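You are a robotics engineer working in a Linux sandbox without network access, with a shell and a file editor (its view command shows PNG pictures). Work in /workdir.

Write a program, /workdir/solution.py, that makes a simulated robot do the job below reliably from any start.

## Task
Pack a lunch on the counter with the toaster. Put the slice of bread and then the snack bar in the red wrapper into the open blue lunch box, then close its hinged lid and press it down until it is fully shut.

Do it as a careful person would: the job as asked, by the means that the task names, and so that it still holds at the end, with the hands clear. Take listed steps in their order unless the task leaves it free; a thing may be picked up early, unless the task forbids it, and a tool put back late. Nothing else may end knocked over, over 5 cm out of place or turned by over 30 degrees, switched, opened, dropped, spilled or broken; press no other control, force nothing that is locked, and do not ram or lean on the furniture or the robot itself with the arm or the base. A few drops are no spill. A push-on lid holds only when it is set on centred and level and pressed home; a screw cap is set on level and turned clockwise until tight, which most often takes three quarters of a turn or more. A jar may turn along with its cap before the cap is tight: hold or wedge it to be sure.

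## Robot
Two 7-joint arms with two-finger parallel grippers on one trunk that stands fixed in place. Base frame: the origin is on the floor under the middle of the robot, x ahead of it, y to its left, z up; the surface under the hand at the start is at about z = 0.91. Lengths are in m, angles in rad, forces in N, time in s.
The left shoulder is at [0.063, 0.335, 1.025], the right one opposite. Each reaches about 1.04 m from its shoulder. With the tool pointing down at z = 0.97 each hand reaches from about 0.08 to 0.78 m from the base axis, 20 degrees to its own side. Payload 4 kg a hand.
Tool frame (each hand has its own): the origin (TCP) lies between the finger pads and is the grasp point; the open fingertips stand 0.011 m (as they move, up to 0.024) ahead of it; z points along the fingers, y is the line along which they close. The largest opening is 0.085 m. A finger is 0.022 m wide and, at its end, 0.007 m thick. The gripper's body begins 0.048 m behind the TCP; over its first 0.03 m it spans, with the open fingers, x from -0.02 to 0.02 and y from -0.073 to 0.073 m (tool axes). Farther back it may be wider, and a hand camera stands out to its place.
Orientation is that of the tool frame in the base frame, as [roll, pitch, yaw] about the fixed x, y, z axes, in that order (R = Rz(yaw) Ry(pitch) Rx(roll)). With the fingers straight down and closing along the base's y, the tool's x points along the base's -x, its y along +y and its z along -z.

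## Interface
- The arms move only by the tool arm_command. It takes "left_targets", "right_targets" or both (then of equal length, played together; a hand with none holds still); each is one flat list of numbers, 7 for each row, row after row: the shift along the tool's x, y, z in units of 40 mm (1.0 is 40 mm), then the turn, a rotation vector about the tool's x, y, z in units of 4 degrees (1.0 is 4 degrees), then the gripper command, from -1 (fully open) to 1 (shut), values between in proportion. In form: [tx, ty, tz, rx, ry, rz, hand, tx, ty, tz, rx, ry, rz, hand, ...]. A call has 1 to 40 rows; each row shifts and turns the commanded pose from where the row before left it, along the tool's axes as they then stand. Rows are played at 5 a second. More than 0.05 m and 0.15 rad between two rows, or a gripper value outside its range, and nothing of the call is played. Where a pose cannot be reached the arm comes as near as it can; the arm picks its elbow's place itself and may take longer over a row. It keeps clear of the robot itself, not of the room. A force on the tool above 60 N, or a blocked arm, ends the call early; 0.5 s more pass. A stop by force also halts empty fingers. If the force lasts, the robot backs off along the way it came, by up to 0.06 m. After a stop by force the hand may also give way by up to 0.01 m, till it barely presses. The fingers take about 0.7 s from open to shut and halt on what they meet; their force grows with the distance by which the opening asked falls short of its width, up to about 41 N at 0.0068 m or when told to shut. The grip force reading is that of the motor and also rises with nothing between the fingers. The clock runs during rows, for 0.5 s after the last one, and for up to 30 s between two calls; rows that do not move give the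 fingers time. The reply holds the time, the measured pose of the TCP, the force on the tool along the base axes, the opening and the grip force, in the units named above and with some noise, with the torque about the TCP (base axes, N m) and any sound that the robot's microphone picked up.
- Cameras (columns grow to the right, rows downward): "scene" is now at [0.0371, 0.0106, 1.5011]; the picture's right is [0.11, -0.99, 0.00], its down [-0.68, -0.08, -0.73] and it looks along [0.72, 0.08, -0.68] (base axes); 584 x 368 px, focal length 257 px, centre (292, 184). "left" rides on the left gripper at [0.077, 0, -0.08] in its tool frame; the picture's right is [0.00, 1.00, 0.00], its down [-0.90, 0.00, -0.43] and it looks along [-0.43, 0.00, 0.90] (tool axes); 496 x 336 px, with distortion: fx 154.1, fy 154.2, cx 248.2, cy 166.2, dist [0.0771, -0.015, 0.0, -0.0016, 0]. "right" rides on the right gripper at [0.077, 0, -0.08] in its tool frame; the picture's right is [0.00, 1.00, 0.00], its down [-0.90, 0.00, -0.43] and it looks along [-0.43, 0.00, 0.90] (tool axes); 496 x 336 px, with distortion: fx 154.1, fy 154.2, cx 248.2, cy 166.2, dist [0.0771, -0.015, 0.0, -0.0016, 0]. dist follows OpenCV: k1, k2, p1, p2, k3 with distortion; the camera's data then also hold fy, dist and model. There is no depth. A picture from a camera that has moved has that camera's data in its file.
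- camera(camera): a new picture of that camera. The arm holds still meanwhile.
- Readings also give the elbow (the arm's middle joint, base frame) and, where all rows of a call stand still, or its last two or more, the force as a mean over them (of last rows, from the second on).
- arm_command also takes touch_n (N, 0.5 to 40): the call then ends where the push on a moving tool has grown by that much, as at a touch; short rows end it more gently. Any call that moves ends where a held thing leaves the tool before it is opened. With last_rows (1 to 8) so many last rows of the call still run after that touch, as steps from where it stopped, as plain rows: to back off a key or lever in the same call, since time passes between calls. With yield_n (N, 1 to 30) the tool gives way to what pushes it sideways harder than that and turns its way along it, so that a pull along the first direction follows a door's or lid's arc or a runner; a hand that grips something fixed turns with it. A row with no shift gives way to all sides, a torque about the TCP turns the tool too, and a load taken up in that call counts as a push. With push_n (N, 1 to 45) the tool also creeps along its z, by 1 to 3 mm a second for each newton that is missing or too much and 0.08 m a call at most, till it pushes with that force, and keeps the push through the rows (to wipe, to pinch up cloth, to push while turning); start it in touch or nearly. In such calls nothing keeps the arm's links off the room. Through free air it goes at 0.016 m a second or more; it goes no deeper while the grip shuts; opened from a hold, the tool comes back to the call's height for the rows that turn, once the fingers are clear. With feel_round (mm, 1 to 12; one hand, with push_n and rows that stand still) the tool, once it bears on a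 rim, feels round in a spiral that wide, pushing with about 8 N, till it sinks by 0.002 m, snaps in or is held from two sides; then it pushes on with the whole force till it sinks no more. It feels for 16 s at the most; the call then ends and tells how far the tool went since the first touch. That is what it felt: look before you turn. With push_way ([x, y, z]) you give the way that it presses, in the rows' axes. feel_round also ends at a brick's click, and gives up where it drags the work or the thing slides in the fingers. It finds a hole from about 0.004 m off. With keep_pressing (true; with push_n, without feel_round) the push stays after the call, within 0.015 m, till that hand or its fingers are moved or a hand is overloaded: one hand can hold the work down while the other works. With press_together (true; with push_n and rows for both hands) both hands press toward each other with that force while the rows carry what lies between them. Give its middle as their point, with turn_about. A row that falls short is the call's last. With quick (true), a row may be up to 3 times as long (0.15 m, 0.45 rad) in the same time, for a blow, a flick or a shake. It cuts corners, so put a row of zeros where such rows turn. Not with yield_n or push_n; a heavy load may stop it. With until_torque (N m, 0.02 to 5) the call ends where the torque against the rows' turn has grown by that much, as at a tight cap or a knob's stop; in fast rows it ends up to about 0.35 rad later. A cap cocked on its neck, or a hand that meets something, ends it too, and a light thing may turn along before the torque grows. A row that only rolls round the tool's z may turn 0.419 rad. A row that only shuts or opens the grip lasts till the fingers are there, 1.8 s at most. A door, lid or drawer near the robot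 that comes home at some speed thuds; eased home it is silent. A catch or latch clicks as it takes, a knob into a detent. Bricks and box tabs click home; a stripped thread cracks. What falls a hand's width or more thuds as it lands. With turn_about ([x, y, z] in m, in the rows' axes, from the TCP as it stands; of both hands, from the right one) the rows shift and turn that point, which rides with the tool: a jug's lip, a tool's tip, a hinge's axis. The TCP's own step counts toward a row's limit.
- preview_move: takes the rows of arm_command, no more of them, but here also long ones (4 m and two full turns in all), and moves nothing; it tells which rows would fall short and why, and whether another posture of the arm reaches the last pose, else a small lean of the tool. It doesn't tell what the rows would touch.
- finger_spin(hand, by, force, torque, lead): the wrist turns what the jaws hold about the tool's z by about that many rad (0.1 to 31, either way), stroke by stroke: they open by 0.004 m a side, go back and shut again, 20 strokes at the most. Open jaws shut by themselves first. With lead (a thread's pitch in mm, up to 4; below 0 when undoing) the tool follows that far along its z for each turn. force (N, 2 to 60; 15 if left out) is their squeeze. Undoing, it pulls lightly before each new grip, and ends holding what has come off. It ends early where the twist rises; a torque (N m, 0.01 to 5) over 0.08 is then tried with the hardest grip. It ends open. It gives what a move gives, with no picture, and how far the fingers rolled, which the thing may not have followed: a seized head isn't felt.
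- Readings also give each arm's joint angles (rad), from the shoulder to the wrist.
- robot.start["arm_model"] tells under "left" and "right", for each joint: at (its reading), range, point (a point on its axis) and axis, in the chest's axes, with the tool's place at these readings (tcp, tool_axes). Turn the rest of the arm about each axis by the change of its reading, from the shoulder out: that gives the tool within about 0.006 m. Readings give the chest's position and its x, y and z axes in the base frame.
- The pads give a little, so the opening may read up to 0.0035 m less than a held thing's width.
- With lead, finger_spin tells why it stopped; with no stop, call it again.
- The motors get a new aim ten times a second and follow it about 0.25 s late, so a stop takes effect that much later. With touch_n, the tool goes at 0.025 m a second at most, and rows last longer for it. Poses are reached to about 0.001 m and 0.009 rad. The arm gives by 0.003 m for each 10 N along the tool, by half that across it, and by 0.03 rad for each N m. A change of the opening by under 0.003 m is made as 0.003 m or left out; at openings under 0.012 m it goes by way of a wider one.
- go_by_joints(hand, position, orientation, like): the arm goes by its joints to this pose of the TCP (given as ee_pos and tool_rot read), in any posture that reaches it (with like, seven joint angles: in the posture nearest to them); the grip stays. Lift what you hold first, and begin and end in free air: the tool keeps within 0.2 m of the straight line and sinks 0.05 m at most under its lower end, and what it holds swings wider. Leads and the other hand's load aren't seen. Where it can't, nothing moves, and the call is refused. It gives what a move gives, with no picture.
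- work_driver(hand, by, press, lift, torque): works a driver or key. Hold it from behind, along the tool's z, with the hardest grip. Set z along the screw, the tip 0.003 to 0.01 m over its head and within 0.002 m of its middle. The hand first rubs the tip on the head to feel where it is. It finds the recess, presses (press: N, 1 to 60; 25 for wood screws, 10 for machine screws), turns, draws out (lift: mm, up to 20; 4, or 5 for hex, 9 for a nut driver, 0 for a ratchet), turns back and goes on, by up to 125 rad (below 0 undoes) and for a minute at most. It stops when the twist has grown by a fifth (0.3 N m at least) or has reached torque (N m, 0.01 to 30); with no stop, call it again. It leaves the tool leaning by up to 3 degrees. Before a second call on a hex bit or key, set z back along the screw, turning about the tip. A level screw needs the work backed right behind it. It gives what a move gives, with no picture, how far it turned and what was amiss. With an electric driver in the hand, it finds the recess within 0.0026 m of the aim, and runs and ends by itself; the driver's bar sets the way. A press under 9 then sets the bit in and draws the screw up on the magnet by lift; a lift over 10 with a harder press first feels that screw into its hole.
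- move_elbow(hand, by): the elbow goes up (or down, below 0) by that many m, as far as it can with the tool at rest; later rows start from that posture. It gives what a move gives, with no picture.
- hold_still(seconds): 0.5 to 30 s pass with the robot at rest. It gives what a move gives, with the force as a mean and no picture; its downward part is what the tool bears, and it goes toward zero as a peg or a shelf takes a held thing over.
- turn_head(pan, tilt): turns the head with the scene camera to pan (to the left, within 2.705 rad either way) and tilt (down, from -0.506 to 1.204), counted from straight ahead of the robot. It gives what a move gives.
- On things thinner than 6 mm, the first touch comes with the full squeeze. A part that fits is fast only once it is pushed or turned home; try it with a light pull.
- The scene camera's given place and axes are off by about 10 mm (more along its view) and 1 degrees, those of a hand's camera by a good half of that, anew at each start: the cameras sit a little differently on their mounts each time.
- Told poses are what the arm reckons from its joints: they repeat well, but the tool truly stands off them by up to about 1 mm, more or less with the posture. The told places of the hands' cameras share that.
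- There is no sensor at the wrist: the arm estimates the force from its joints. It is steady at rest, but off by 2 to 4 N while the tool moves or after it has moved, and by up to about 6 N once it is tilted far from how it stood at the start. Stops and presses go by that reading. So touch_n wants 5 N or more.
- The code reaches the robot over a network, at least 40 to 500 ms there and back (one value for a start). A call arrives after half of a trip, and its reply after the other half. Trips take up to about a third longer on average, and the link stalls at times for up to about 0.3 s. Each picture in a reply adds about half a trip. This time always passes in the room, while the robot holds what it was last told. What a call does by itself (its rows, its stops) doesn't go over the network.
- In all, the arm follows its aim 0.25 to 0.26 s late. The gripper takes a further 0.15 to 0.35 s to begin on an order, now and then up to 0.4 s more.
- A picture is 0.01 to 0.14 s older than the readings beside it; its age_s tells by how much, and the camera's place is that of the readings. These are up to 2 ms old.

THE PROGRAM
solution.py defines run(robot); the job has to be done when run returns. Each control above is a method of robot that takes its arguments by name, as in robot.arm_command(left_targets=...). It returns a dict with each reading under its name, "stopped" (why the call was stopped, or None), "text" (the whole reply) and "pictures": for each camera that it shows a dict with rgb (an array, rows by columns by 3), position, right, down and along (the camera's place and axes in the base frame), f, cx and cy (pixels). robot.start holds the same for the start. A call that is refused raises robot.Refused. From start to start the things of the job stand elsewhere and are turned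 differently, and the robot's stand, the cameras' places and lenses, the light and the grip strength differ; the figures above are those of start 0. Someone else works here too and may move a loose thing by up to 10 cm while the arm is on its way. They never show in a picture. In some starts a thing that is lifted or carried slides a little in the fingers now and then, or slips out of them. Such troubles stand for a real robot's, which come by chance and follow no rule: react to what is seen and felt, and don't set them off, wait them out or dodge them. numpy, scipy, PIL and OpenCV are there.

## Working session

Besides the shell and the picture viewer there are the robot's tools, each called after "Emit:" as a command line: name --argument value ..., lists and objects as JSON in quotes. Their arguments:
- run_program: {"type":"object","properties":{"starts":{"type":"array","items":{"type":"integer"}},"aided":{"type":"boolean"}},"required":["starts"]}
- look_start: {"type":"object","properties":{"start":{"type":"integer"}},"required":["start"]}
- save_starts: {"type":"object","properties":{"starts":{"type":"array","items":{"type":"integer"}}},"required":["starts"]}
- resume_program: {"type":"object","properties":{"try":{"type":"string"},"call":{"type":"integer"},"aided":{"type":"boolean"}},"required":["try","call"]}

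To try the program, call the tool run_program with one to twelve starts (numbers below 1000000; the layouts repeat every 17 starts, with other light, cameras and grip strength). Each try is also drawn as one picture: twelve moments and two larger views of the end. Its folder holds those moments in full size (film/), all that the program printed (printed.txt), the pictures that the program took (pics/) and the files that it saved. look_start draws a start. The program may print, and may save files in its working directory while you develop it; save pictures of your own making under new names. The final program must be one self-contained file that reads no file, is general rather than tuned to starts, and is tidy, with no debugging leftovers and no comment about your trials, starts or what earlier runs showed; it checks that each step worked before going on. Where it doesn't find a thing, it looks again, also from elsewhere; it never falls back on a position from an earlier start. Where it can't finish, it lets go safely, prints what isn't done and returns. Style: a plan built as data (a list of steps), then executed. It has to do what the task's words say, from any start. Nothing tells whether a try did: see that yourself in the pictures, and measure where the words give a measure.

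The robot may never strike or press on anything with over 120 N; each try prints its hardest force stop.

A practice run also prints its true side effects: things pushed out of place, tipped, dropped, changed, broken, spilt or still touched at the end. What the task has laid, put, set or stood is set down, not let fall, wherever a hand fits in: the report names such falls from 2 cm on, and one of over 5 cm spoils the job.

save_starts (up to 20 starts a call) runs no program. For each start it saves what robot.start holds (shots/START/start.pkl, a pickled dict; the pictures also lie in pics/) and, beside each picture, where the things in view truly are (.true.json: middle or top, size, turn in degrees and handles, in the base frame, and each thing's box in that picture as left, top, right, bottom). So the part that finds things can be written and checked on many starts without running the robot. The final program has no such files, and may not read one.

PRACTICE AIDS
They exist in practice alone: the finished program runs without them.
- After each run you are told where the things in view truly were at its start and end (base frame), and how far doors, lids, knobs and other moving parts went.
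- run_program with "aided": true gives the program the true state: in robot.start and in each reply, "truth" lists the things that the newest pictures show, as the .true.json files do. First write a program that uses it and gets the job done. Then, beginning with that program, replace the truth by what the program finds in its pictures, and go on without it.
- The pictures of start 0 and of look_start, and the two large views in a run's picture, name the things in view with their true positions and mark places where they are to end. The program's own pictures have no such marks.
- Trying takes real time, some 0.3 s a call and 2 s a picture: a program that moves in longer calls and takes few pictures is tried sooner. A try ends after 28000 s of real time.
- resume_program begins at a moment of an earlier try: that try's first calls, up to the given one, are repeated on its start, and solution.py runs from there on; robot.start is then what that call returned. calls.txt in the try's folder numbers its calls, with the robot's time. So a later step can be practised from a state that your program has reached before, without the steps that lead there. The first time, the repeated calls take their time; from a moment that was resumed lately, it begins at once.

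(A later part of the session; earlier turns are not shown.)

```bash
cd /workdir/src; cat g_find.py h_moves.py
```

```text
# ---------------------------------------------------------------- finding things

def rounded(half_x, half_y, radius, height):
    """The outline of a rectangle with round corners, at a height."""
    angles = np.arange(4)[:, None] * np.pi / 2 + np.linspace(0, np.pi / 2, 4)
    middles = np.array([[1, 1], [-1, 1], [-1, -1], [1, -1]])[:, None] * (half_x - radius, half_y - radius)
    flat = (middles + radius * np.stack([np.cos(angles), np.sin(angles)], -1)).reshape(-1, 2)
    return np.column_stack([flat, np.full(len(flat), height)])


# Shapes, as the corners of convex parts. The bread's x points to its domed end; its pale crumb lies off-centre.
TRAY = np.vstack([rounded(0.097, 0.061, 0.018, 0), rounded(0.104, 0.068, 0.02, 0.043)])
LID = np.vstack([rounded(0.104, 0.068, 0.02, 0), rounded(0.100, 0.064, 0.02, LID_DEPTH)]) - (0, HINGE[1], 0)
BAR = np.vstack([rounded(0.062, 0.017, 0.001, 0.0105), rounded(0.05, 0.014, 0.001, 0.021),
                 rounded(0.05, 0.014, 0.001, 0)])
CRUMB = [rounded(0.050, 0.042, 0.007, BREAD_SIZE[2]) + (-0.005, 0.003, 0),
         rounded(0.012, 0.012, 0.011, BREAD_SIZE[2]) + (0.033, 0.041, 0)]
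TOASTER = np.vstack([rounded(0.135, 0.085, 0.04, 0), rounded(0.13, 0.08, 0.04, 0.18)])


def box_shape(spot, lid):
    hinge, axes = lid_frame(spot, lid)
    return [spot.at(TRAY), hinge + LID @ axes.T]


def standing(x, y, yaw, rise=0.0):
    return Spot(np.array([x, y, TOP + rise]), float(wrap(yaw)))


def ramp(x, low, high):
    return np.clip((x - low) / (high - low), 0, 1).astype(np.float32)


def channels(shot):
    return cv2.split(cv2.GaussianBlur(shot.rgb.astype(np.float32), (0, 0), 0.7))


def blueness(shot):
    red, green, blue = channels(shot)
    return ramp((blue - np.maximum(red, green)) / (blue + red + 20), 0.02, 0.12)


def redness(shot):
    red, green, blue = channels(shot)
    return (red - 2 * green + blue) / (red + green + 20) * (red > 1.3 * blue)


def greenness(shot):
    red, green, blue = channels(shot)
    return ramp((green - red) / (green + red + 20), -0.05, -0.01) * (green > 1.5 * blue + 10)


def darkness(shot):
    return ramp(channels(shot)[0], 120, 80) * (1 - blueness(shot))


def paleness(shot):
    """The share of blue in warm, light colours: higher on crumb than on crust or wood."""
    red, green, blue = channels(shot)
    return blue / (red + 10) * ((red > 70) & (red > blue) & (green > blue))


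def outlines(mask):
    return cv2.findContours(np.uint8(mask), cv2.RETR_EXTERNAL, cv2.CHAIN_APPROX_SIMPLE)[0]


def filled(outline, like):
    return cv2.drawContours(np.zeros(like.shape, np.float32), [outline], -1, 1, -1)


def patches(shot, mask, height, corner, least, most):
    """(place, outline) of each patch of a mask that lies over the counter or hob and has a fitting area."""
    found = []
    for outline in outlines(mask * shot.clear):
        if cv2.contourArea(outline) > 20:
            moments = cv2.moments(np.float32(shot.on_level(np.float64(outline[:, 0]), height)[:, :2]))
            if least < moments["m00"] < most:
                place = np.array([moments["m10"] / moments["m00"], moments["m01"] / moments["m00"], TOP])
                x, y, _ = corner.local(place)
                if -0.03 < x < 0.6 and -0.62 < y < 0.3:
                    found.append((place, outline))
    return found


class Match(NamedTuple):
    """A fitted shape, with how well it covers its mask and how much of it is in view."""
    spot: Spot = None
    overlap: float = 0.0
    in_view: float = 0.0
    lid: float = None

    def worth(self):
        return self.overlap * min(self.in_view, 0.9)


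class Evidence:
    """Masks of a thing in some shots, against which shapes are scored."""

    def __init__(self, shots, masks):
        self.views = [(shot, mask * shot.clear) for shot, mask in zip(shots, masks)]

    def overlap(self, parts):
        """Intersection over union of a shape's silhouette and the masks."""
        both = either = 0.0
        for shot, mask in self.views:
            canvas = shot.silhouette(parts) & shot.clear
            drawn = cv2.countNonZero(canvas)
            common = cv2.mean(mask, canvas)[0] * drawn
            both, either = both + common, either + drawn + cv2.sumElems(mask)[0] - common
        return both / max(either, 1)

    def fit(self, shape, guesses, steps, tries=1):
        """The parameters with which a shape covers the masks best, its overlap and its share in view."""
        def misfit(scaled):
            return -self.overlap(shape(*(scaled * steps)))

        def polish(scaled, size):
            simplex = scaled + size * np.vstack([np.zeros(len(steps)), np.eye(len(steps))])
            return minimize(misfit, scaled, method="Nelder-Mead",
                            options=dict(initial_simplex=simplex, xatol=size / 12, fatol=1, maxfev=150))

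        ranked = sorted(np.array(guesses) / steps, key=misfit)[:tries]
        best = polish(min((polish(guess, 1.0) for guess in ranked), key=lambda r: r.fun).x, 0.3).x * steps
        parts = shape(*best)
        return best, self.overlap(parts), max(shot.share_in_view(parts[0]) for shot, _ in self.views)


def find_corner(shots, middle):
    """The counter's front left corner: two straight edges that all shots show in the same place."""
    steps = np.arange(-0.45, 0.451, 0.002)
    flat = level_grid((0, 0), 0.45, 0.002, 0)
    images = [np.dstack([np.log(shot.rgb.astype(np.float32) + 20), cv2.erode(shot.clear, None, borderValue=0)])
              for shot in shots]

    def peak(strengths, wanted):
        profile = np.convolve(np.mean(strengths, 0), [0.25, 0.5, 0.25], "same") * wanted
        i = int(np.clip(profile.argmax(), 1, len(profile) - 2))
        before, top, after = profile[i - 1:i + 2]
        return top, i + 1, steps[i + 1] + 0.001 * (after - before) / (2 * top - before - after + 1e-9)

    def edges(yaw):
        frame, fronts, sides = standing(*middle[:2], yaw), [], []
        views = [shot.sample(image, frame.at(flat)) for shot, image in zip(shots, images)]
        for view in views:
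            band = view[:, np.abs(steps) < 0.22]
            seen = band[2:, :, 3] * band[:-2, :, 3] > 0.99
            change = np.linalg.norm(band[2:, :, :3] - band[:-2, :, :3], axis=-1)
            fronts.append(np.log(0.02 + ((np.minimum(change, 0.5) * seen).sum(1) + 1) / (seen.sum(1) + 20)) + 4)
        front, row, x = peak(fronts, steps[1:-1] < 0)
        for view in views:
            band = view[row + 10:row + 220]
            seen = band[:, 2:, 3] * band[:, :-2, 3] > 0.99
            sides.append(((band[:, :-2, 0] - band[:, 2:, 0]) * seen).sum(0) / (seen.sum(0) + 30))
        side, _, y = peak(sides, steps[1:-1] > 0)
        return front + side, Spot(frame.at((x, y, 0)), yaw)

    return max(map(edges, np.arange(-6, 6.1, 1.0) * DEG), key=lambda found: found[0])[1]


def find_toaster(shots, corner):
    """The big dark block on the counter."""
    masks = []
    for shot in shots:
        over_counter = corner.at(list(product((0.1, 0.6), (-0.6, -0.03), (0, 0.19))))
        zone = filled(cv2.convexHull(np.int32(shot.pixels(over_counter))), shot.clear)
        masks.append(darkness(shot) * zone)
    guesses = [corner.at((x, y, 0))[:2] for x in np.arange(0.15, 0.5, 0.04) for y in np.arange(-0.55, -0.1, 0.04)]
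    best, *score = Evidence(shots, masks).fit(lambda x, y: [standing(x, y, corner.yaw).at(TOASTER)],
                                              guesses, np.array([0.02, 0.02]))
    return Match(standing(*best, corner.yaw), *score)


def find_fruit(shot, corner):
    found = patches(shot, greenness(shot) > 0.5, TOP + 0.023, corner, 0.0006, 0.008)
    found = [(place, outline) for place, outline in found if corner.local(place)[1] < 0]
    return Spot(max(found, key=lambda patch: cv2.contourArea(patch[1]))[0], 0.0) if found else None


def find_box(shots, corner, near, lids):
    """The box, searched round a spot or (None) everywhere; with several lid angles, the angle is fitted too."""
    zone, masks, places = block("zone", corner.place, corner.axes, (0, -0.6, 0), (0.58, 0.25, 0.15)), [], []
    for shot in shots:
        blue = blueness(shot)
        masks.append(np.zeros_like(blue))
        for outline in outlines((blue > 0.5) * shot.clear):
            rays = unit(shot.rays(np.float64(outline[:, 0])))
            inside = zone.distance(shot.place + np.arange(0.05, 1.2, 0.02)[:, None, None] * rays) < 0
            if cv2.contourArea(outline) > 150 and inside.any(0).mean() > 0.4:
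                masks[-1] += filled(outline, blue)
                places.append(np.median(shot.on_level(np.float64(outline[:, 0]), TOP + 0.05), 0))
    if not places:
        return Match()
    if near:
        guesses = [(*near.place[:2], near.yaw, lid) for lid in lids]
    else:
        offsets = np.array(list(product(np.arange(-0.09, 0.1, 0.03), repeat=2)))
        guesses = [(*place, yaw * DEG, lid) for place in np.median(places, 0)[:2] + offsets
                   for yaw in range(0, 360, 20) for lid in lids[:2]]
    free = 4 if len(lids) > 1 else 3
    best, *score = Evidence(shots, masks).fit(
        lambda x, y, yaw, lid=lids[0]: box_shape(standing(x, y, yaw), lid),
        np.array(guesses)[:, :free], np.array([0.01, 0.01, 6 * DEG, 6 * DEG])[:free], 2 if near else 5)
    return Match(standing(*best[:3]), *score, best[3] if free == 4 else lids[0])


def find_bar(shot, corner, rise=0.0):
    matches, red = [Match()], redness(shot)
    for level in (0.2, 0.26):
        mask = cv2.morphologyEx(np.uint8(red > level), cv2.MORPH_OPEN, np.ones((3, 3), np.uint8))
        mask = cv2.morphologyEx(mask, cv2.MORPH_CLOSE, np.ones((7, 7), np.uint8))
        for place, outline in patches(shot, mask, TOP + rise + 0.012, corner, 0.0015, 0.01):
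            best, *score = Evidence([shot], [filled(cv2.convexHull(outline), mask)]).fit(
                lambda x, y, yaw: [standing(x, y, yaw, rise).at(BAR)],
                [(*place[:2], yaw * DEG) for yaw in range(0, 180, 10)], np.array([0.005, 0.005, 5 * DEG]))
            matches.append(Match(standing(*best, rise), *score))
    return max(matches, key=Match.worth)


def find_bread(shot, corner, rise=0.0):
    pale, found = paleness(shot), []
    for level in np.arange(0.4, 0.8, 0.03):
        mask = cv2.morphologyEx(np.uint8(pale > level), cv2.MORPH_OPEN, np.ones((5, 5), np.uint8))
        for place, outline in patches(shot, mask, TOP + rise + BREAD_SIZE[2], corner, 0.004, 0.012):
            patch = filled(outline, pale)
            inner, outer = (cv2.dilate(patch, np.ones((size, size), np.uint8)) for size in (5, 13))
            ring = pale[(outer > inner) & (shot.clear > 0)]
            if len(ring):
                found.append((np.percentile(pale[patch > 0], 20) / (np.percentile(ring, 80) + 0.01), place, patch))
    tried, matches = [], [Match()]
    for contrast, place, patch in sorted(found, key=lambda candidate: -candidate[0]):
        if contrast < 1.15 or any(np.linalg.norm(place - other) < 0.04 for other in tried):
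            continue
        tried.append(place)
        crumb = np.median(pale[patch > 0])
        mask = ramp(pale, 0.74 * crumb, 0.86 * crumb) * cv2.dilate(patch, np.ones((7, 7), np.uint8))
        guesses = [(*standing(*place[:2], yaw).at((0.005, -0.003, 0))[:2], yaw) for yaw in np.arange(0, 360, 15) * DEG]
        best, *score = Evidence([shot], [mask]).fit(
            lambda x, y, yaw: [standing(x, y, yaw, rise).at(part) for part in CRUMB],
            guesses, np.array([0.005, 0.005, 5 * DEG]), 6)
        matches.append(Match(standing(*best, rise), *score))
    return max(matches, key=Match.worth)


# ---------------------------------------------------------------- the ways of doing each thing

AZIMUTHS = np.arange(0, 360, 30) * DEG
ROLLS = np.array([0, 90, -90, 180]) * DEG
HAND_CAMERA = np.array([0.077, 0.0, -0.08])
OVERHANG = 0.037                # of the slice beyond the counter's edge, when it is taken
SLICE_GRIP, BAR_GRIP = 0.008, 0.031
UNDER = ("counter", "hob")


def attitudes(pitches):
    """(cost, tool axes) for tools pitched down at these angles; the first angle is the best."""
    for pitch, azimuth in product(pitches, AZIMUTHS):
        for roll in ROLLS[:1] if pitch == 90 else ROLLS:
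            yield abs(pitch - pitches[0]) / 100, pointing(azimuth, pitch * DEG, roll)


def carried(pose, points, radius):
    """Balls round points, in the axes of the tool that carries them."""
    return np.column_stack([(points - pose.place) @ pose.axes, np.full(len(points), radius)])


def lookouts(room, points, distance, avoid=()):
    """Poses from which a hand camera looks down on the points, away from camera places already used."""
    middle, solids = points.mean(0), [s for s in room.solids() if s.name in ("lid", "toaster")]
    for (cost, axes), farther, aside in product(attitudes((75, 60, 45)), (0, 0.06, 0.12), (0, 0.07)):
        pose = Pose(middle - aside * axes[:, 0], axes, OPEN).backed(distance + farther)
        eye = pose.place + axes @ HAND_CAMERA
        rays = points[:, None] + np.linspace(0.1, 1, 20)[:, None] * (eye - points[:, None])
        hidden = (gaps(rays, 0, solids).min(1) < 0).mean()
        cost += 4 * hidden + 3 * (1 - unit(eye - middle)[2]) + 3 * (farther + aside)
        if hidden < 0.4 and all(np.linalg.norm(eye - place) > 0.08 for place in avoid):
            yield from (Motion(hand, pose, [], cost, spare=0.025) for hand in HANDS)


def drags(bread, goal, depth, ends, leads=(0,)):
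    """Ways to slide the slice to a spot with two fingertips on top of it, set a lead ahead of its middle.

    `ends` holds (cost, tool axes) for how the hand may stand at the goal.
    """
    turn, along = wrap(goal.yaw - bread.yaw), goal.local(bread.place)
    cover = np.array(list(product(np.linspace(-0.043, 0.043, 4), np.linspace(-0.039, 0.039, 4), [0.0])))
    onward, touches = unit((goal.place - bread.place) * (1, 1, 0) + 1e-6), UNDER + ("bread",)
    for (cost, axes), lead, via in product(ends, leads, (None, (along[0], 0, 0), (0, along[1], 0))):
        def tips(place, part):
            height = bread.place[2] + BREAD_SIZE[2] - depth + 0.011 * abs(axes[2, 0])
            return by_tips(np.append(place[:2], height) + lead * onward, spin(UP, turn * (part - 1)) @ axes, 0.045)

        first, last = tips(bread.place, 0), tips(goal.place, 1)
        middle = tips(bread.place + (goal.place - bread.place) / 3, 0) if via is None else tips(goal.at(via), 0)
        legs = [Leg("lower", [first.shifted(0.008 * UP)], 0.015, touches),
                Leg("touch", [first], 0.003, touches),
                Leg("drag", [middle, last], 0.006, touches, carried(first, bread.at(cover), 0.014)),
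                Leg("rise", [last.shifted(0.01 * UP), last.shifted(0.01 * UP).backed(0.07)], 0.015, touches)]
        start = first.shifted(0.03 * UP).backed(0.04)
        yield from (Motion(hand, start, legs, cost + 0.3 * (via is not None)) for hand in HANDS)


def edge_drags(bread, goal, depth):
    """Drags with the hand upright and its fingertips abreast, clear of the overhang."""
    return drags(bread, goal, depth, [(0, pointing(goal.yaw + end, np.pi / 2)) for end in (0, np.pi)])


def easing_drags(bread, box, depth):
    """Drags that bring the slice to the middle of the box, square to its walls."""
    goal = Spot(box.place, bread.yaw - wrap(bread.yaw - box.yaw, np.pi / 2))
    ends = [(cost, axes) for cost, axes in attitudes((90, 75, 62, 50)) if abs(axes[2, 1]) < 0.01]
    return drags(bread, goal, depth, ends, (0.015, 0.03))


def edgewise(bread, corner):
    """The middle of the slice's end that faces the robot, and the azimuth from there into the slice."""
    azimuth = corner.yaw + wrap(bread.yaw - corner.yaw, np.pi)
    return bread.place - heading(azimuth) * BREAD_SIZE[0] / 2, azimuth


class SliceGrip(NamedTuple):
    """The slice held by its faces: the hand is rolled to one side, skewed about the pads' normal and set aside."""
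    roll: float
    skew: float
    aside: float
    DEPTH, SPAN = 0.026, BREAD_SIZE[0] - 0.004
    SAG = 0.013                 # how far the slice draws back along the lower pad as it is raised

    @staticmethod
    def is_felt(width):
        """The pads give on the slice, so that the opening reads less than was asked."""
        return width < SLICE_GRIP - 0.0008

    def pose(self, far, azimuth, slope, pitch, width):
        """The hand when the slice rises at a slope from its far edge; the pads are at a pitch."""
        square = pointing(azimuth, pitch * DEG, self.roll)
        near = far - self.SPAN * pointing(azimuth, slope * DEG)[:, 2]
        tip = near + self.DEPTH * square[:, 2] + self.aside * heading(azimuth + np.pi / 2)
        return by_lower_tip(tip, square @ spin((0, 1, 0), self.skew), width)

    def spot(self, pose):
        """Where the slice will lie when it is let go from a pose."""
        ahead = pose.axes @ spin((0, 1, 0), -self.skew)[:, 2]
        return Spot(np.append(pose.place[:2] + 0.01 * ahead[:2], FLOOR), np.arctan2(ahead[1], ahead[0]))

    def load(self):
        """Balls round the slice as it hangs from the fingers."""
        points = product([-0.012], (-0.034, 0, 0.034), np.linspace(0.02, self.SPAN - 0.016, 3))
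        return carried(self.pose(np.zeros(3), 0, 75, 50, SLICE_GRIP), np.array(list(points)), 0.021)


def lays(grip, box, floor):
    """(cost, legs) for ways to carry the slice to the box and lay it down along its floor."""
    for end, steeper in product((0, np.pi), (0, 8)):
        azimuth = box.yaw + end
        far = box.place + 0.078 * heading(azimuth) + (floor - TOP) * UP

        def at(slope, pitch, width):
            return grip.pose(far, azimuth, slope, pitch + steeper, width)

        over, flat = at(70, 45, SLICE_GRIP).shifted(0.068 * UP), at(17, 65, 0.045)
        drawn = flat.shifted(-0.024 * heading(azimuth))
        yield steeper / 12, [
            Leg("carry", [over], 0.02, ("bread",), grip.load(), roams=True),
            Leg("lower", [at(slope, 55, SLICE_GRIP) for slope in range(70, 40, -5)], 0.008, UNDER),
            Leg("open", [at(45, 55, width) for width in np.linspace(0.016, 0.045, 6)], 0.02, UNDER),
            Leg("flatten", [at(45 - 2.8 * i, 55 + i, 0.045) for i in range(1, 11)], 0.02, UNDER),
            Leg("draw", [drawn], 0.004, UNDER),
            Leg("leave", [drawn.backed(0.07)], 0.015, UNDER)]


def scoops(room, bread):
    """Ways to take the overhanging slice, each with a way on into the box."""
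    near, azimuth = edgewise(bread, room.corner)
    far = near + SliceGrip.SPAN * heading(azimuth)
    normal, _, ahead = pointing(azimuth, 45 * DEG).T
    others = replace(room, bread=None).solids()
    for roll, skew, aside in product((-90 * DEG, 90 * DEG), np.arange(-21, 22, 7) * DEG, (0, 0.012, -0.012)):
        grip = SliceGrip(roll, skew, aside)

        def at(slope, width):
            return grip.pose(far, azimuth, slope, 45, width).shifted(grip.SAG * ahead)

        under = at(0, 0.065).shifted(-0.008 * normal)
        clear = at(35, SLICE_GRIP).shifted(0.05 * UP + 0.04 * heading(azimuth))
        widths = (*np.linspace(0.059, 0.018, 8), *[SLICE_GRIP] * 5)
        legs = [Leg("enter", [under], 0.01, solids=others),
                Leg("lift", [at(slope, 0.065) for slope in np.linspace(3, 35, 12)], 0.02, solids=others),
                Leg("close", [at(35, width) for width in widths], 0.02, UNDER, solids=others),
                Leg("clear", [clear], 0.01, UNDER, solids=others)]
        for (cost, onward), hand in product(lays(grip, room.box, FLOOR), HANDS):
            yield Motion(hand, under.shifted(-0.06 * ahead), legs + onward, cost + 2 * abs(skew) + 50 * abs(aside), grip)


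class BarGrip(NamedTuple):
    """The bar held by its sides: the middle of its foot and its axes, in the tool's axes."""
    place: np.ndarray
    axes: np.ndarray

    @staticmethod
    def is_felt(width):
        return BAR_GRIP + 0.001 < width < BAR_SIZE[1] + 0.004

    def pose(self, spot, width=BAR_GRIP):
        axes = spot.axes @ self.axes.T
        return Pose(spot.place - axes @ self.place, axes, width)

    def spot(self, pose):
        along = pose.axes @ self.axes[:, 0]
        return Spot(pose.place + pose.axes @ self.place, np.arctan2(along[1], along[0]))

    def load(self):
        points = np.array([(x, 0, 0.0105) for x in np.linspace(-0.046, 0.046, 5)])
        return np.column_stack([self.place + points @ self.axes.T, np.full(5, 0.019)])


def set_downs(grip, goals):
    """(cost, legs) for ways to carry the bar to one of the goals, given as (cost, spot)."""
    for (cost, goal), end in product(goals, (0, np.pi)):
        down = grip.pose(Spot(goal.place, goal.yaw + end))
        opened, touches = down._replace(width=0.05), UNDER + ("bread", "bar")
        over = down.shifted((TOP + 0.07 - goal.place[2]) * UP)
        yield cost, [Leg("carry", [over], 0.02, ("bar",), grip.load(), roams=True),
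                     Leg("lower", [down.shifted(0.012 * UP)], 0.01, touches, grip.load()),
                     Leg("set", [down], 0.003, touches),
                     Leg("open", [down._replace(width=0.038)] * 3 + [opened] * 2, 0.02, touches),
                     Leg("leave", [opened.shifted(0.035 * UP), opened.shifted(0.035 * UP).backed(0.04)], 0.015, touches)]


def bar_picks(room, goals):
    """Ways to take the bar, each with a way on to one of the goals."""
    bar, touches = room.bar, UNDER + ("bar",) + ("bread",) * bool(room.bar.place[2] > TOP)
    for pitch, end, roll, along in product((90, 75, 60, 48), (0, np.pi), (0, np.pi), (0, 0.02, -0.02)):
        if pitch == 90 and roll:
            continue
        axes, slant = pointing(bar.yaw + end, pitch * DEG, roll), np.cos(pitch * DEG)
        tips = bar.at((along, 0, 0.0035 + 0.011 * slant)) + 0.008 * slant * heading(bar.yaw + end)
        shut = by_tips(tips, axes, BAR_SIZE[1])._replace(width=BAR_GRIP)
        around, lifted = shut._replace(width=0.054), shut.shifted(0.035 * UP)
        grip = BarGrip((bar.place - shut.place) @ axes, axes.T @ bar.axes)
        legs = [Leg("lower onto", [around.shifted(0.025 * UP)], 0.015, touches),
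                Leg("straddle", [around], 0.005, touches),
                Leg("close", [shut._replace(width=0.04)] * 2 + [shut] * 4, 0.02, touches),
                Leg("lift", [lifted], 0.008, touches)]
        start = around.shifted(0.04 * UP).backed(0.04)
        for (cost, onward), hand in product(set_downs(grip, goals), HANDS):
            yield Motion(hand, start, legs + onward, cost + (90 - pitch) / 100 + 25 * abs(along), grip)


def lid_pushes(room):
    """Ways to push the lid over with the shut fingertips from behind, at its middle or at its near end."""
    angles = np.linspace(room.lid, max(room.lid - 60 * DEG, 12 * DEG), 5)
    rooms = [replace(room, lid=angle - 8 * DEG).solids() for angle in angles]
    inward = lid_frame(room.box, room.lid)[1][:, 1]
    for azimuth, pitch, roll, aside, spare in product(
            (15, 0, -15, -45, -90, -135, -165, 180, 165), (45, 25, 60), ROLLS[:3], (0, 0.085), (0.035, 0.022)):
        axes = pointing(room.box.yaw + azimuth * DEG, pitch * DEG, roll)

        def behind(angle, gap):
            hinge, lid = lid_frame(room.box, angle)
            return by_tips(hinge + lid @ (-aside * np.cos(azimuth * DEG), -0.115, LID_DEPTH + gap), axes, SHUT)

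        near, last = behind(room.lid, spare), behind(angles[-1], 0.01)
        legs = [Leg("enter", [near], 0.012)]
        legs += [Leg("push", [behind(angle, 0.01)], 0.007, ("lid",), None, solids)
                 for angle, solids in zip(angles, rooms)]
        legs.append(Leg("leave", [last.shifted(0.03 * UP).backed(0.04)], 0.02, ("lid",), None, rooms[-1]))
        start = near.backed(0.05) if aside else near.shifted(-0.05 * inward)
        yield from (Motion(hand, start, legs, 3 * aside + abs(pitch - 45) / 100) for hand in HANDS)


def lid_presses(room):
    """Ways to set the shut fingertips on the lid, near its catch."""
    hinge, lid = lid_frame(room.box, room.lid)
    for cost, axes in attitudes((90, 78, 66, 55)):
        near = by_tips(hinge + lid @ (0, -0.12, LID_DEPTH + 0.014), axes, SHUT)
        legs = [Leg("lower", [near], 0.01, ("lid",)), Leg("press", [near.shifted(-0.02 * UP)], 0.01, ("lid",))]
        yield from (Motion(hand, near.backed(0.08), legs, 2 * cost) for hand in HANDS)
```

```bash
cd /workdir/src; cat i_eyes.py j_job.py
```

```text
# ---------------------------------------------------------------- looking

SURVEY = (("right", (0.45, -0.22), 70, -90), ("right", (0.40, -0.10), 75, 0), ("scene", None, None, None),
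          ("left", (0.47, 0.05), 70, 90), ("left", (0.40, 0.0), 75, 0), ("left", (0.47, -0.05), 70, -90))
AHEAD = np.array([0.55, -0.1])
SURE = {"box": 0.8, "bread": 0.72, "bar": 0.75}     # overlaps from which a fit is believed
LID_ANGLES = (3 * DEG, 105 * DEG, 35 * DEG)
OUTLINES = {"box": rounded(0.09, 0.055, 0.01, 0.02), "bread": rounded(0.05, 0.045, 0.01, 0.013),
            "bar": rounded(0.06, 0.017, 0.005, 0.02)}


class Eyes:
    """Takes pictures and keeps the room up to date with them."""

    def __init__(self, robot, body, room):
        self.robot, self.body, self.room = robot, body, room
        self.mounts = None
        self.first_shots = [self.shot(camera, picture) for camera, picture in robot.start["pictures"].items()]

    def shot(self, camera, picture=None):
        body, screens = self.body, []
        for hand in HANDS:
            screens += hand_screens(body.pose(hand), hand != camera)
            if hand != camera:
                screens += link_screens(body.arms[hand].forward(body.posture(hand)[None])[2][0])
        if self.room.held:
            pose, balls = body.pose(body.carrying.hand), body.carrying.grip.load()
            screens.append(pose.place + cubes(balls[:, :3], balls[:, 3:].repeat(3, 1)).reshape(-1, 3) @ pose.axes.T)
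        shot = Shot(camera, picture or self.robot.camera(camera=camera)["pictures"][camera], screens)
        return shot.settle(self.mounts[camera]) if self.mounts else shot

    def survey(self):
        """Look over the counter from high up, calibrate the cameras on it, and find what stands there."""
        body, room, shots = self.body, self.room, []
        for camera, place, pitch, roll in SURVEY:
            if camera == "scene":
                body.park("right")
            else:
                pose = Pose(np.array([*place, TOP + 0.27]), pointing(0, pitch * DEG, roll * DEG), OPEN)
                body.reach(body.insist([Motion(camera, pose, [])], "look over the counter"))
            shots.append(self.shot(camera))
        every = self.first_shots + shots
        mounts, agreeing, total = calibrate(every, AHEAD)
        if agreeing < max(150, 0.5 * total):
            raise Setback("the pictures do not agree on the counter")
        for shot in every:
            shot.settle(mounts[shot.camera])
        corner = find_corner(every, AHEAD)
        toaster = find_toaster(every, corner)
        if toaster.overlap < 0.25:
            raise Setback("the toaster was not seen")
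        self.mounts, room.corner, room.toaster = mounts, corner, toaster.spot
        self.update("box", shots)
        for name in ("bread", "bar", "fruit"):
            self.update(name, shots)

    def match(self, name, shots, lids):
        room = self.room
        if name == "box":
            near = room.box and find_box(shots, room.corner, room.box, lids)
            if near and near.overlap >= SURE[name]:
                return near
            return max(near or Match(), find_box(shots, room.corner, None, lids), key=lambda match: match.overlap)
        find, inner_rise = (find_bread, FLOOR - TOP) if name == "bread" else (find_bar, FLOOR - TOP + BREAD_SIZE[2])
        matches = []
        for shot in shots:
            match = find(shot, room.corner)
            if match.spot and replace(room, **{name: match.spot}).in_box(name):
                match = find(shot, room.corner, inner_rise)
            matches.append(match)
        return max(matches, key=Match.worth)

    def update(self, name, shots, exact=True, lids=None):
        """Look for a thing in shots and tell whether it was seen; unless exact, only a clear move is noted."""
        room, known = self.room, getattr(self.room, name)
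        if name == "fruit":
            places = [spot.place for spot in (find_fruit(shot, room.corner) for shot in shots) if spot]
            match = Match(Spot(np.median(places, 0), 0.0), 1, 1) if places else Match()
        else:
            match = self.match(name, shots, lids or [room.lid])
        if match.spot is None or match.in_view < 0.3:
            return False
        stays = known is not None and not match.spot.differs(known, 0.02 if name == "fruit" else 0.01, 7 * DEG, np.pi)
        if match.overlap < SURE.get(name, 1) or match.in_view < (0.45 if exact else 0.7):
            return stays and not exact and match.overlap > 0.6
        if exact or not stays:
            room.put(name, match.spot)
        if lids:
            room.lid = float(np.clip(match.lid, 0, 110 * DEG))
        return True

    def glance(self, hand, name, exact=True):
        """Look from where the hand is; tell whether the named thing was seen, and note what else has moved."""
        shots, room = [self.shot(hand), self.shot("scene")], self.room
        for other in ("box", "bread", "bar", "fruit"):
            if other not in (name, room.held) and (other == "box" or not room.in_box(other)):
                self.update(other, shots, exact=False)
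        return self.update(name, shots if name == "box" else shots[:1], exact)

    def views(self, points, distance, count):
        """Shots of some points, each from another place."""
        used = []
        for _ in range(count):
            motion = self.body.choose(lookouts(self.room, points, distance, used))
            if motion:
                self.body.reach(motion)
                shot = self.shot(motion.hand)
                used.append(shot.place)
                yield shot

    def inspect(self, name, lids=None):
        """Go and look closely at where a thing should be; if it is nowhere near, forget its place."""
        for shot in self.views(getattr(self.room, name).at(OUTLINES[name]), 0.2 if name == "box" else 0.14, 3):
            if self.room.in_box(name) and name != "box":
                self.update("box", [shot])
            if self.update(name, [shot] + [self.shot("scene")] * (name == "box"), lids=lids):
                return
        setattr(self.room, name, None)
        raise Setback(f"the {name} is not where it was expected")

    def search(self, name):
        """Look for a thing all over the counter, first with the arms out of the way, then from each side."""
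        lids = LID_ANGLES if name == "box" else None
        for hand in HANDS:
            self.body.park(hand)
        shots = [self.shot("scene")]
        for x, y in ((0.15, -0.15), (0.15, -0.45), (0.35, -0.15), (0.15, 0.1), (0.3, -0.3)):
            if self.update(name, shots, lids=lids):
                break
            shots = list(self.views(self.room.corner.at(OUTLINES["box"] + (x, y, 0)), 0.27, 1)) or shots
        else:
            if not self.update(name, shots, lids=lids):
                raise Setback(f"the {name} was not found")
        self.inspect(name, lids)


# ---------------------------------------------------------------- the job

PRESSES = (14, 26, 42)          # N, tried in turn until the catch takes


class Job:
    """The actions of the plan, and the tests that tell which of them is due."""

    def __init__(self, robot):
        self.room = Room()
        self.body = Body(robot, self.room)
        self.eyes = Eyes(robot, self.body, self.room)
        self.awkward = False        # the slice overhangs, but cannot be taken where it lies
        self.depth = 0.0025         # how far the fingertips sink into the slice to drag it
        self.shut = self.finished = False

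    # -- tests

    def knows(self, name):
        return getattr(self.room, name) is not None or self.room.held == name

    def has(self, name):
        return self.room.held == name or self.room.in_box(name)

    def bread_fits_edge(self):
        near, azimuth = edgewise(self.room.bread, self.room.corner)
        return (abs(-self.room.corner.local(near)[0] - OVERHANG) < 0.008
                and abs(azimuth - self.room.corner.yaw) < 20 * DEG)

    def bread_is_ready(self):
        return self.has("bread") or self.bread_fits_edge() and not self.awkward

    def lies_within(self, name):
        """Whether a thing lies in the box with all its corners inside the walls."""
        return self.room.in_box(name) and (
            np.abs(self.room.box.local(getattr(self.room, name).at(OUTLINES[name]))[:, :2]) < (0.1, 0.064)).all()

    # -- shared parts

    def approach(self, name, ways, purpose, tied=None, fits=lambda: True):
        """Go to where a motion begins and look again there; return the motion once nothing has moved."""
        body, room, inspected = self.body, self.room, None
        for _ in range(5):
            planned, motion = replace(room), body.insist(ways(), purpose)
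            body.reach(motion)
            seen = self.eyes.glance(motion.hand, name, exact=name != "box")
            old, new = getattr(planned, name), getattr(room, name)
            if not seen and (inspected is None or inspected.differs(new, 0.01, 8 * DEG)):
                self.eyes.inspect(name)
                inspected = getattr(room, name)
            elif not fits():
                raise Setback(f"the {name} does not lie as it should")
            elif not room.changed_since(planned):
                return motion.moved(old, Spot(new.place, old.yaw + wrap(new.yaw - old.yaw, np.pi)), tied)
        raise Setback(f"the {name} does not stay where it is")

    def make_sure(self, hand, name):
        """A last look before the fingers close in."""
        planned = replace(self.room)
        self.eyes.update(name, [self.eyes.shot(hand)], exact=False)
        if self.room.changed_since(planned):
            raise Setback(f"the {name} was moved")

    def onward(self, ways):
        """The best of some ways to go on with what is held, from where the hand is."""
        hand, grip = self.body.carrying.hand, self.body.carrying.grip
        return self.body.choose((Motion(hand, self.body.pose(hand), legs, cost, grip) for cost, legs in ways(grip)),
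                                from_here=True)

    def deliver(self, ways):
        """Carry what is held into the box, wherever that is by then, and set it down there."""
        body, room, hand, due = self.body, self.room, self.body.carrying.hand, ["carry", "lower"]
        for _ in range(10):
            planned = replace(room)
            self.eyes.glance(hand, "box", exact=False)
            if room.changed_since(planned) or not body.carrying.legs:
                if not due:
                    body.back_off(hand)
                motion, due = self.onward(ways), ["carry", "lower"]
                if motion is None:
                    self.put_back()
                    raise Setback("the box cannot be reached with this grip")
                body.carrying = motion
            if not due:
                return self.let_go(body.carrying)
            body.follow(hand, *body.carrying.part(due.pop(0)))
        raise Setback("the box does not stay where it is")

    def let_go(self, motion):
        body, room, hand = self.body, self.room, motion.hand
        name, room.held = room.held, None
        for leg in motion.part("set"):
            body.send(hand, interpolate(body.pose(hand), leg.goals, leg.step), touch_n=6)
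        room.put(name, motion.grip.spot(body.pose(hand)))
        body.follow(hand, *motion.part("open", "flatten", "draw", "leave"))

    def put_back(self):
        """Set what is held down on a free part of the counter."""
        room = self.room
        others = [solid for solid in room.solids() if solid.name not in UNDER]
        places = [room.corner.at((x, y, 0)) for x, y in product((0.1, 0.17), np.arange(-0.08, -0.5, -0.06))]
        spots = [Spot(place, yaw * DEG) for place in places for yaw in (0, 45, 90, 135)
                 if gaps(place[None] + 0.01 * UP, 0.08, others).min() > 0]
        if room.held == "bar":
            motion = self.onward(lambda grip: set_downs(grip, [(0, spot) for spot in spots]))
        else:
            motion = self.onward(lambda grip: (way for spot in spots for way in lays(grip, spot, TOP)))
        if motion:
            self.body.follow(motion.hand, *motion.part("carry", "lower"))
            self.let_go(motion)

    # -- the bread

    def edge_spots(self):
        """(cost, spot) for places at the counter's edge to slide the slice to, the nearest first."""
        corner, bread = self.room.corner, self.room.bread
        spots = [(2 * abs(slant), Spot(corner.at((BREAD_SIZE[0] / 2 * np.cos(slant) - OVERHANG, y, 0)),
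                                       corner.yaw + slant + end))
                 for y, slant, end in product(np.arange(-0.065, -0.52, -0.035), (0, 0.2, -0.2), (0, np.pi))]
        return sorted(((cost + 3 * np.linalg.norm(spot.place - bread.place) + 0.5 * abs(wrap(spot.yaw - bread.yaw)),
                        spot) for cost, spot in spots if abs(wrap(spot.yaw - bread.yaw)) < 110 * DEG),
                      key=lambda option: option[0])

    def drags_to_edge(self):
        """Drags to the spot that is best both to slide the slice to and to take it from."""
        body, room, options = self.body, self.room, []
        for cost, spot in self.edge_spots():
            if any(not spot.differs(other, 0.05, 1) for _, other in options):
                continue
            drag = body.choose(edge_drags(room.bread, spot, self.depth), patience=3)
            scoop = drag and body.choose(scoops(room, spot), patience=3, room=replace(room, bread=spot))
            if scoop:
                options.append((cost + drag.cost + scoop.cost, spot))
            if len(options) == 3:
                break
        return edge_drags(room.bread, min(options, key=lambda option: option[0])[1], self.depth) if options else []

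    def drag_bread(self, ways, purpose):
        motion = self.approach("bread", ways, purpose, ("lower", "touch"))
        body, before = self.body, self.room.bread
        body.follow(motion.hand, *motion.part("lower"))
        self.make_sure(motion.hand, "bread")
        body.follow(motion.hand, *motion.part("touch"), touch_n=8)
        shift = motion.part("drag")[0].goals[-1].place - motion.part("touch")[0].goals[-1].place
        self.room.bread = Spot(before.place + shift, before.yaw)
        body.follow(motion.hand, *motion.part("drag", "rise"))
        goal = self.room.bread
        if not self.eyes.glance(motion.hand, "bread"):
            self.eyes.inspect("bread")
        if self.room.bread.differs(goal, 0.012, np.pi):
            self.depth = min(self.depth + 0.001, 0.0045)

    def slide_bread(self):
        self.drag_bread(self.drags_to_edge, "slide the bread to the edge")
        self.awkward = False

    def take_bread(self):
        body, room = self.body, self.room
        self.awkward = True
        motion = self.approach("bread", lambda: scoops(room, room.bread), "take the bread",
                               ("enter", "lift", "close", "clear"), self.bread_fits_edge)
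        self.awkward = False
        body.follow(motion.hand, *motion.part("enter", "lift", "close"))
        if not motion.grip.is_felt(body.reading[motion.hand + "_width"]):
            body.follow(motion.hand, *motion.undoing("enter", "lift", "close"))
            raise Setback("the bread is not in the fingers")
        body.carrying, room.held = motion, "bread"
        body.follow(motion.hand, *motion.part("clear"))
        body.check_hold()

    def lay_bread(self):
        self.deliver(lambda grip: lays(grip, self.room.box, FLOOR))
        self.eyes.inspect("bread")

    def ease_bread(self):
        self.drag_bread(lambda: easing_drags(self.room.bread, self.room.box, self.depth), "ease the bread flat")

    # -- the bar

    def bar_goals(self):
        box = self.room.box
        x = np.clip(box.local(self.room.bread.place)[0], -0.02, 0.02)
        return [(10 * abs(y) + abs(turn), Spot(box.at((x, y, FLOOR - TOP + BREAD_SIZE[2] + 0.002)), box.yaw + turn))
                for y, turn in product((-0.008, -0.022), (0, 0.25, -0.25))]

    def take_bar(self):
        motion = self.approach("bar", lambda: bar_picks(self.room, self.bar_goals()), "take the bar",
                               ("lower onto", "straddle", "close", "lift"))
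        body, hand = self.body, motion.hand
        body.follow(hand, *motion.part("lower onto"))
        self.make_sure(hand, "bar")
        body.follow(hand, *motion.part("straddle"), touch_n=10)
        body.follow(hand, *motion.part("close"))
        if not motion.grip.is_felt(body.reading[hand + "_width"]):
            body.jaws(hand, 0.054)
            raise Setback("the fingers did not close on the bar")
        body.carrying, self.room.held = motion, "bar"
        body.follow(hand, *motion.part("lift"))
        body.check_hold()

    def set_bar(self):
        self.deliver(lambda grip: set_downs(grip, self.bar_goals()))
        self.eyes.inspect("bar")

    # -- the lid

    def fold_lid(self):
        motion = self.approach("box", lambda: lid_pushes(self.room), "push the lid over")
        self.body.clicks = 0
        self.body.follow(motion.hand, *motion.part("enter", "push"))
        self.room.lid = LID_ANGLES[0]
        self.body.follow(motion.hand, *motion.part("leave"))
        self.eyes.inspect("box", LID_ANGLES)

    def press_lid(self):
        motion = self.approach("box", lambda: lid_presses(self.room), "press the lid")
        body, hand = self.body, motion.hand
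        body.follow(hand, *motion.part("lower"))
        for force in PRESSES:
            pose = body.pose(hand)
            reply = body.send(hand, [pose] * 15, push_n=force, push_way=(-UP @ pose.axes).tolist())
            self.shut = body.clicks > 0
            if self.shut or reply["stopped"]:
                break
        body.back_off(hand)

    def stand_clear(self):
        for hand in HANDS:
            self.body.park(hand)
        self.eyes.update("box", [self.eyes.shot("scene")], lids=LID_ANGLES)
        self.shut = self.finished = self.room.lid < 15 * DEG

    # -- when things go wrong

    def recover(self):
        """Get the hands back into free air; a way planned for what is held no longer counts."""
        if self.room.held:
            self.body.carrying = replace(self.body.carrying, legs=[])
        for hand in HANDS:
            with suppress(Setback):
                self.body.back_off(hand)

    def give_up(self):
        with suppress(Setback):
            if self.room.held:
                self.put_back()
            if not self.room.held:
                for hand in HANDS:
                    self.body.park(hand)


class Step(NamedTuple):
    what: str
    act: Callable
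    done: Callable
    tries: int = 4


PLAN = [
    Step("look over the counter", lambda job: job.eyes.survey(), lambda job: job.knows("corner"), 2),
    Step("find the lunch box", lambda job: job.eyes.search("box"), lambda job: job.knows("box")),
    Step("find the bread", lambda job: job.eyes.search("bread"), lambda job: job.knows("bread")),
    Step("find the snack bar", lambda job: job.eyes.search("bar"), lambda job: job.knows("bar")),
    Step("slide the bread to the counter's edge", Job.slide_bread, Job.bread_is_ready, 10),
    Step("take the bread", Job.take_bread, lambda job: job.has("bread"), 6),
    Step("lay the bread in the box", Job.lay_bread, lambda job: job.room.in_box("bread"), 6),
    Step("ease the bread flat", Job.ease_bread, lambda job: job.lies_within("bread")),
    Step("take the snack bar", Job.take_bar, lambda job: job.room.held == "bar" or job.lies_within("bar"), 6),
    Step("set the snack bar in the box", Job.set_bar, lambda job: job.lies_within("bar"), 6),
    Step("fold the lid down", Job.fold_lid, lambda job: job.room.lid < 15 * DEG),
    Step("press the lid shut", Job.press_lid, lambda job: job.shut, 3),
    Step("take the hands away", Job.stand_clear, lambda job: job.finished),
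]


def run(robot):
    job, tries = Job(robot), Counter()
    while step := next((step for step in PLAN if not step.done(job)), None):
        if tries[step] == step.tries:
            job.give_up()
            print("Not done:", "; ".join(later.what for later in PLAN[PLAN.index(step):]))
            return
        tries[step] += 1
        try:
            step.act(job)
        except Setback as setback:
            print(f"Setback at '{step.what}': {setback}")
            job.recover()
    print("Done: the bread and the snack bar are in the lunch box, and its lid is shut.")
```

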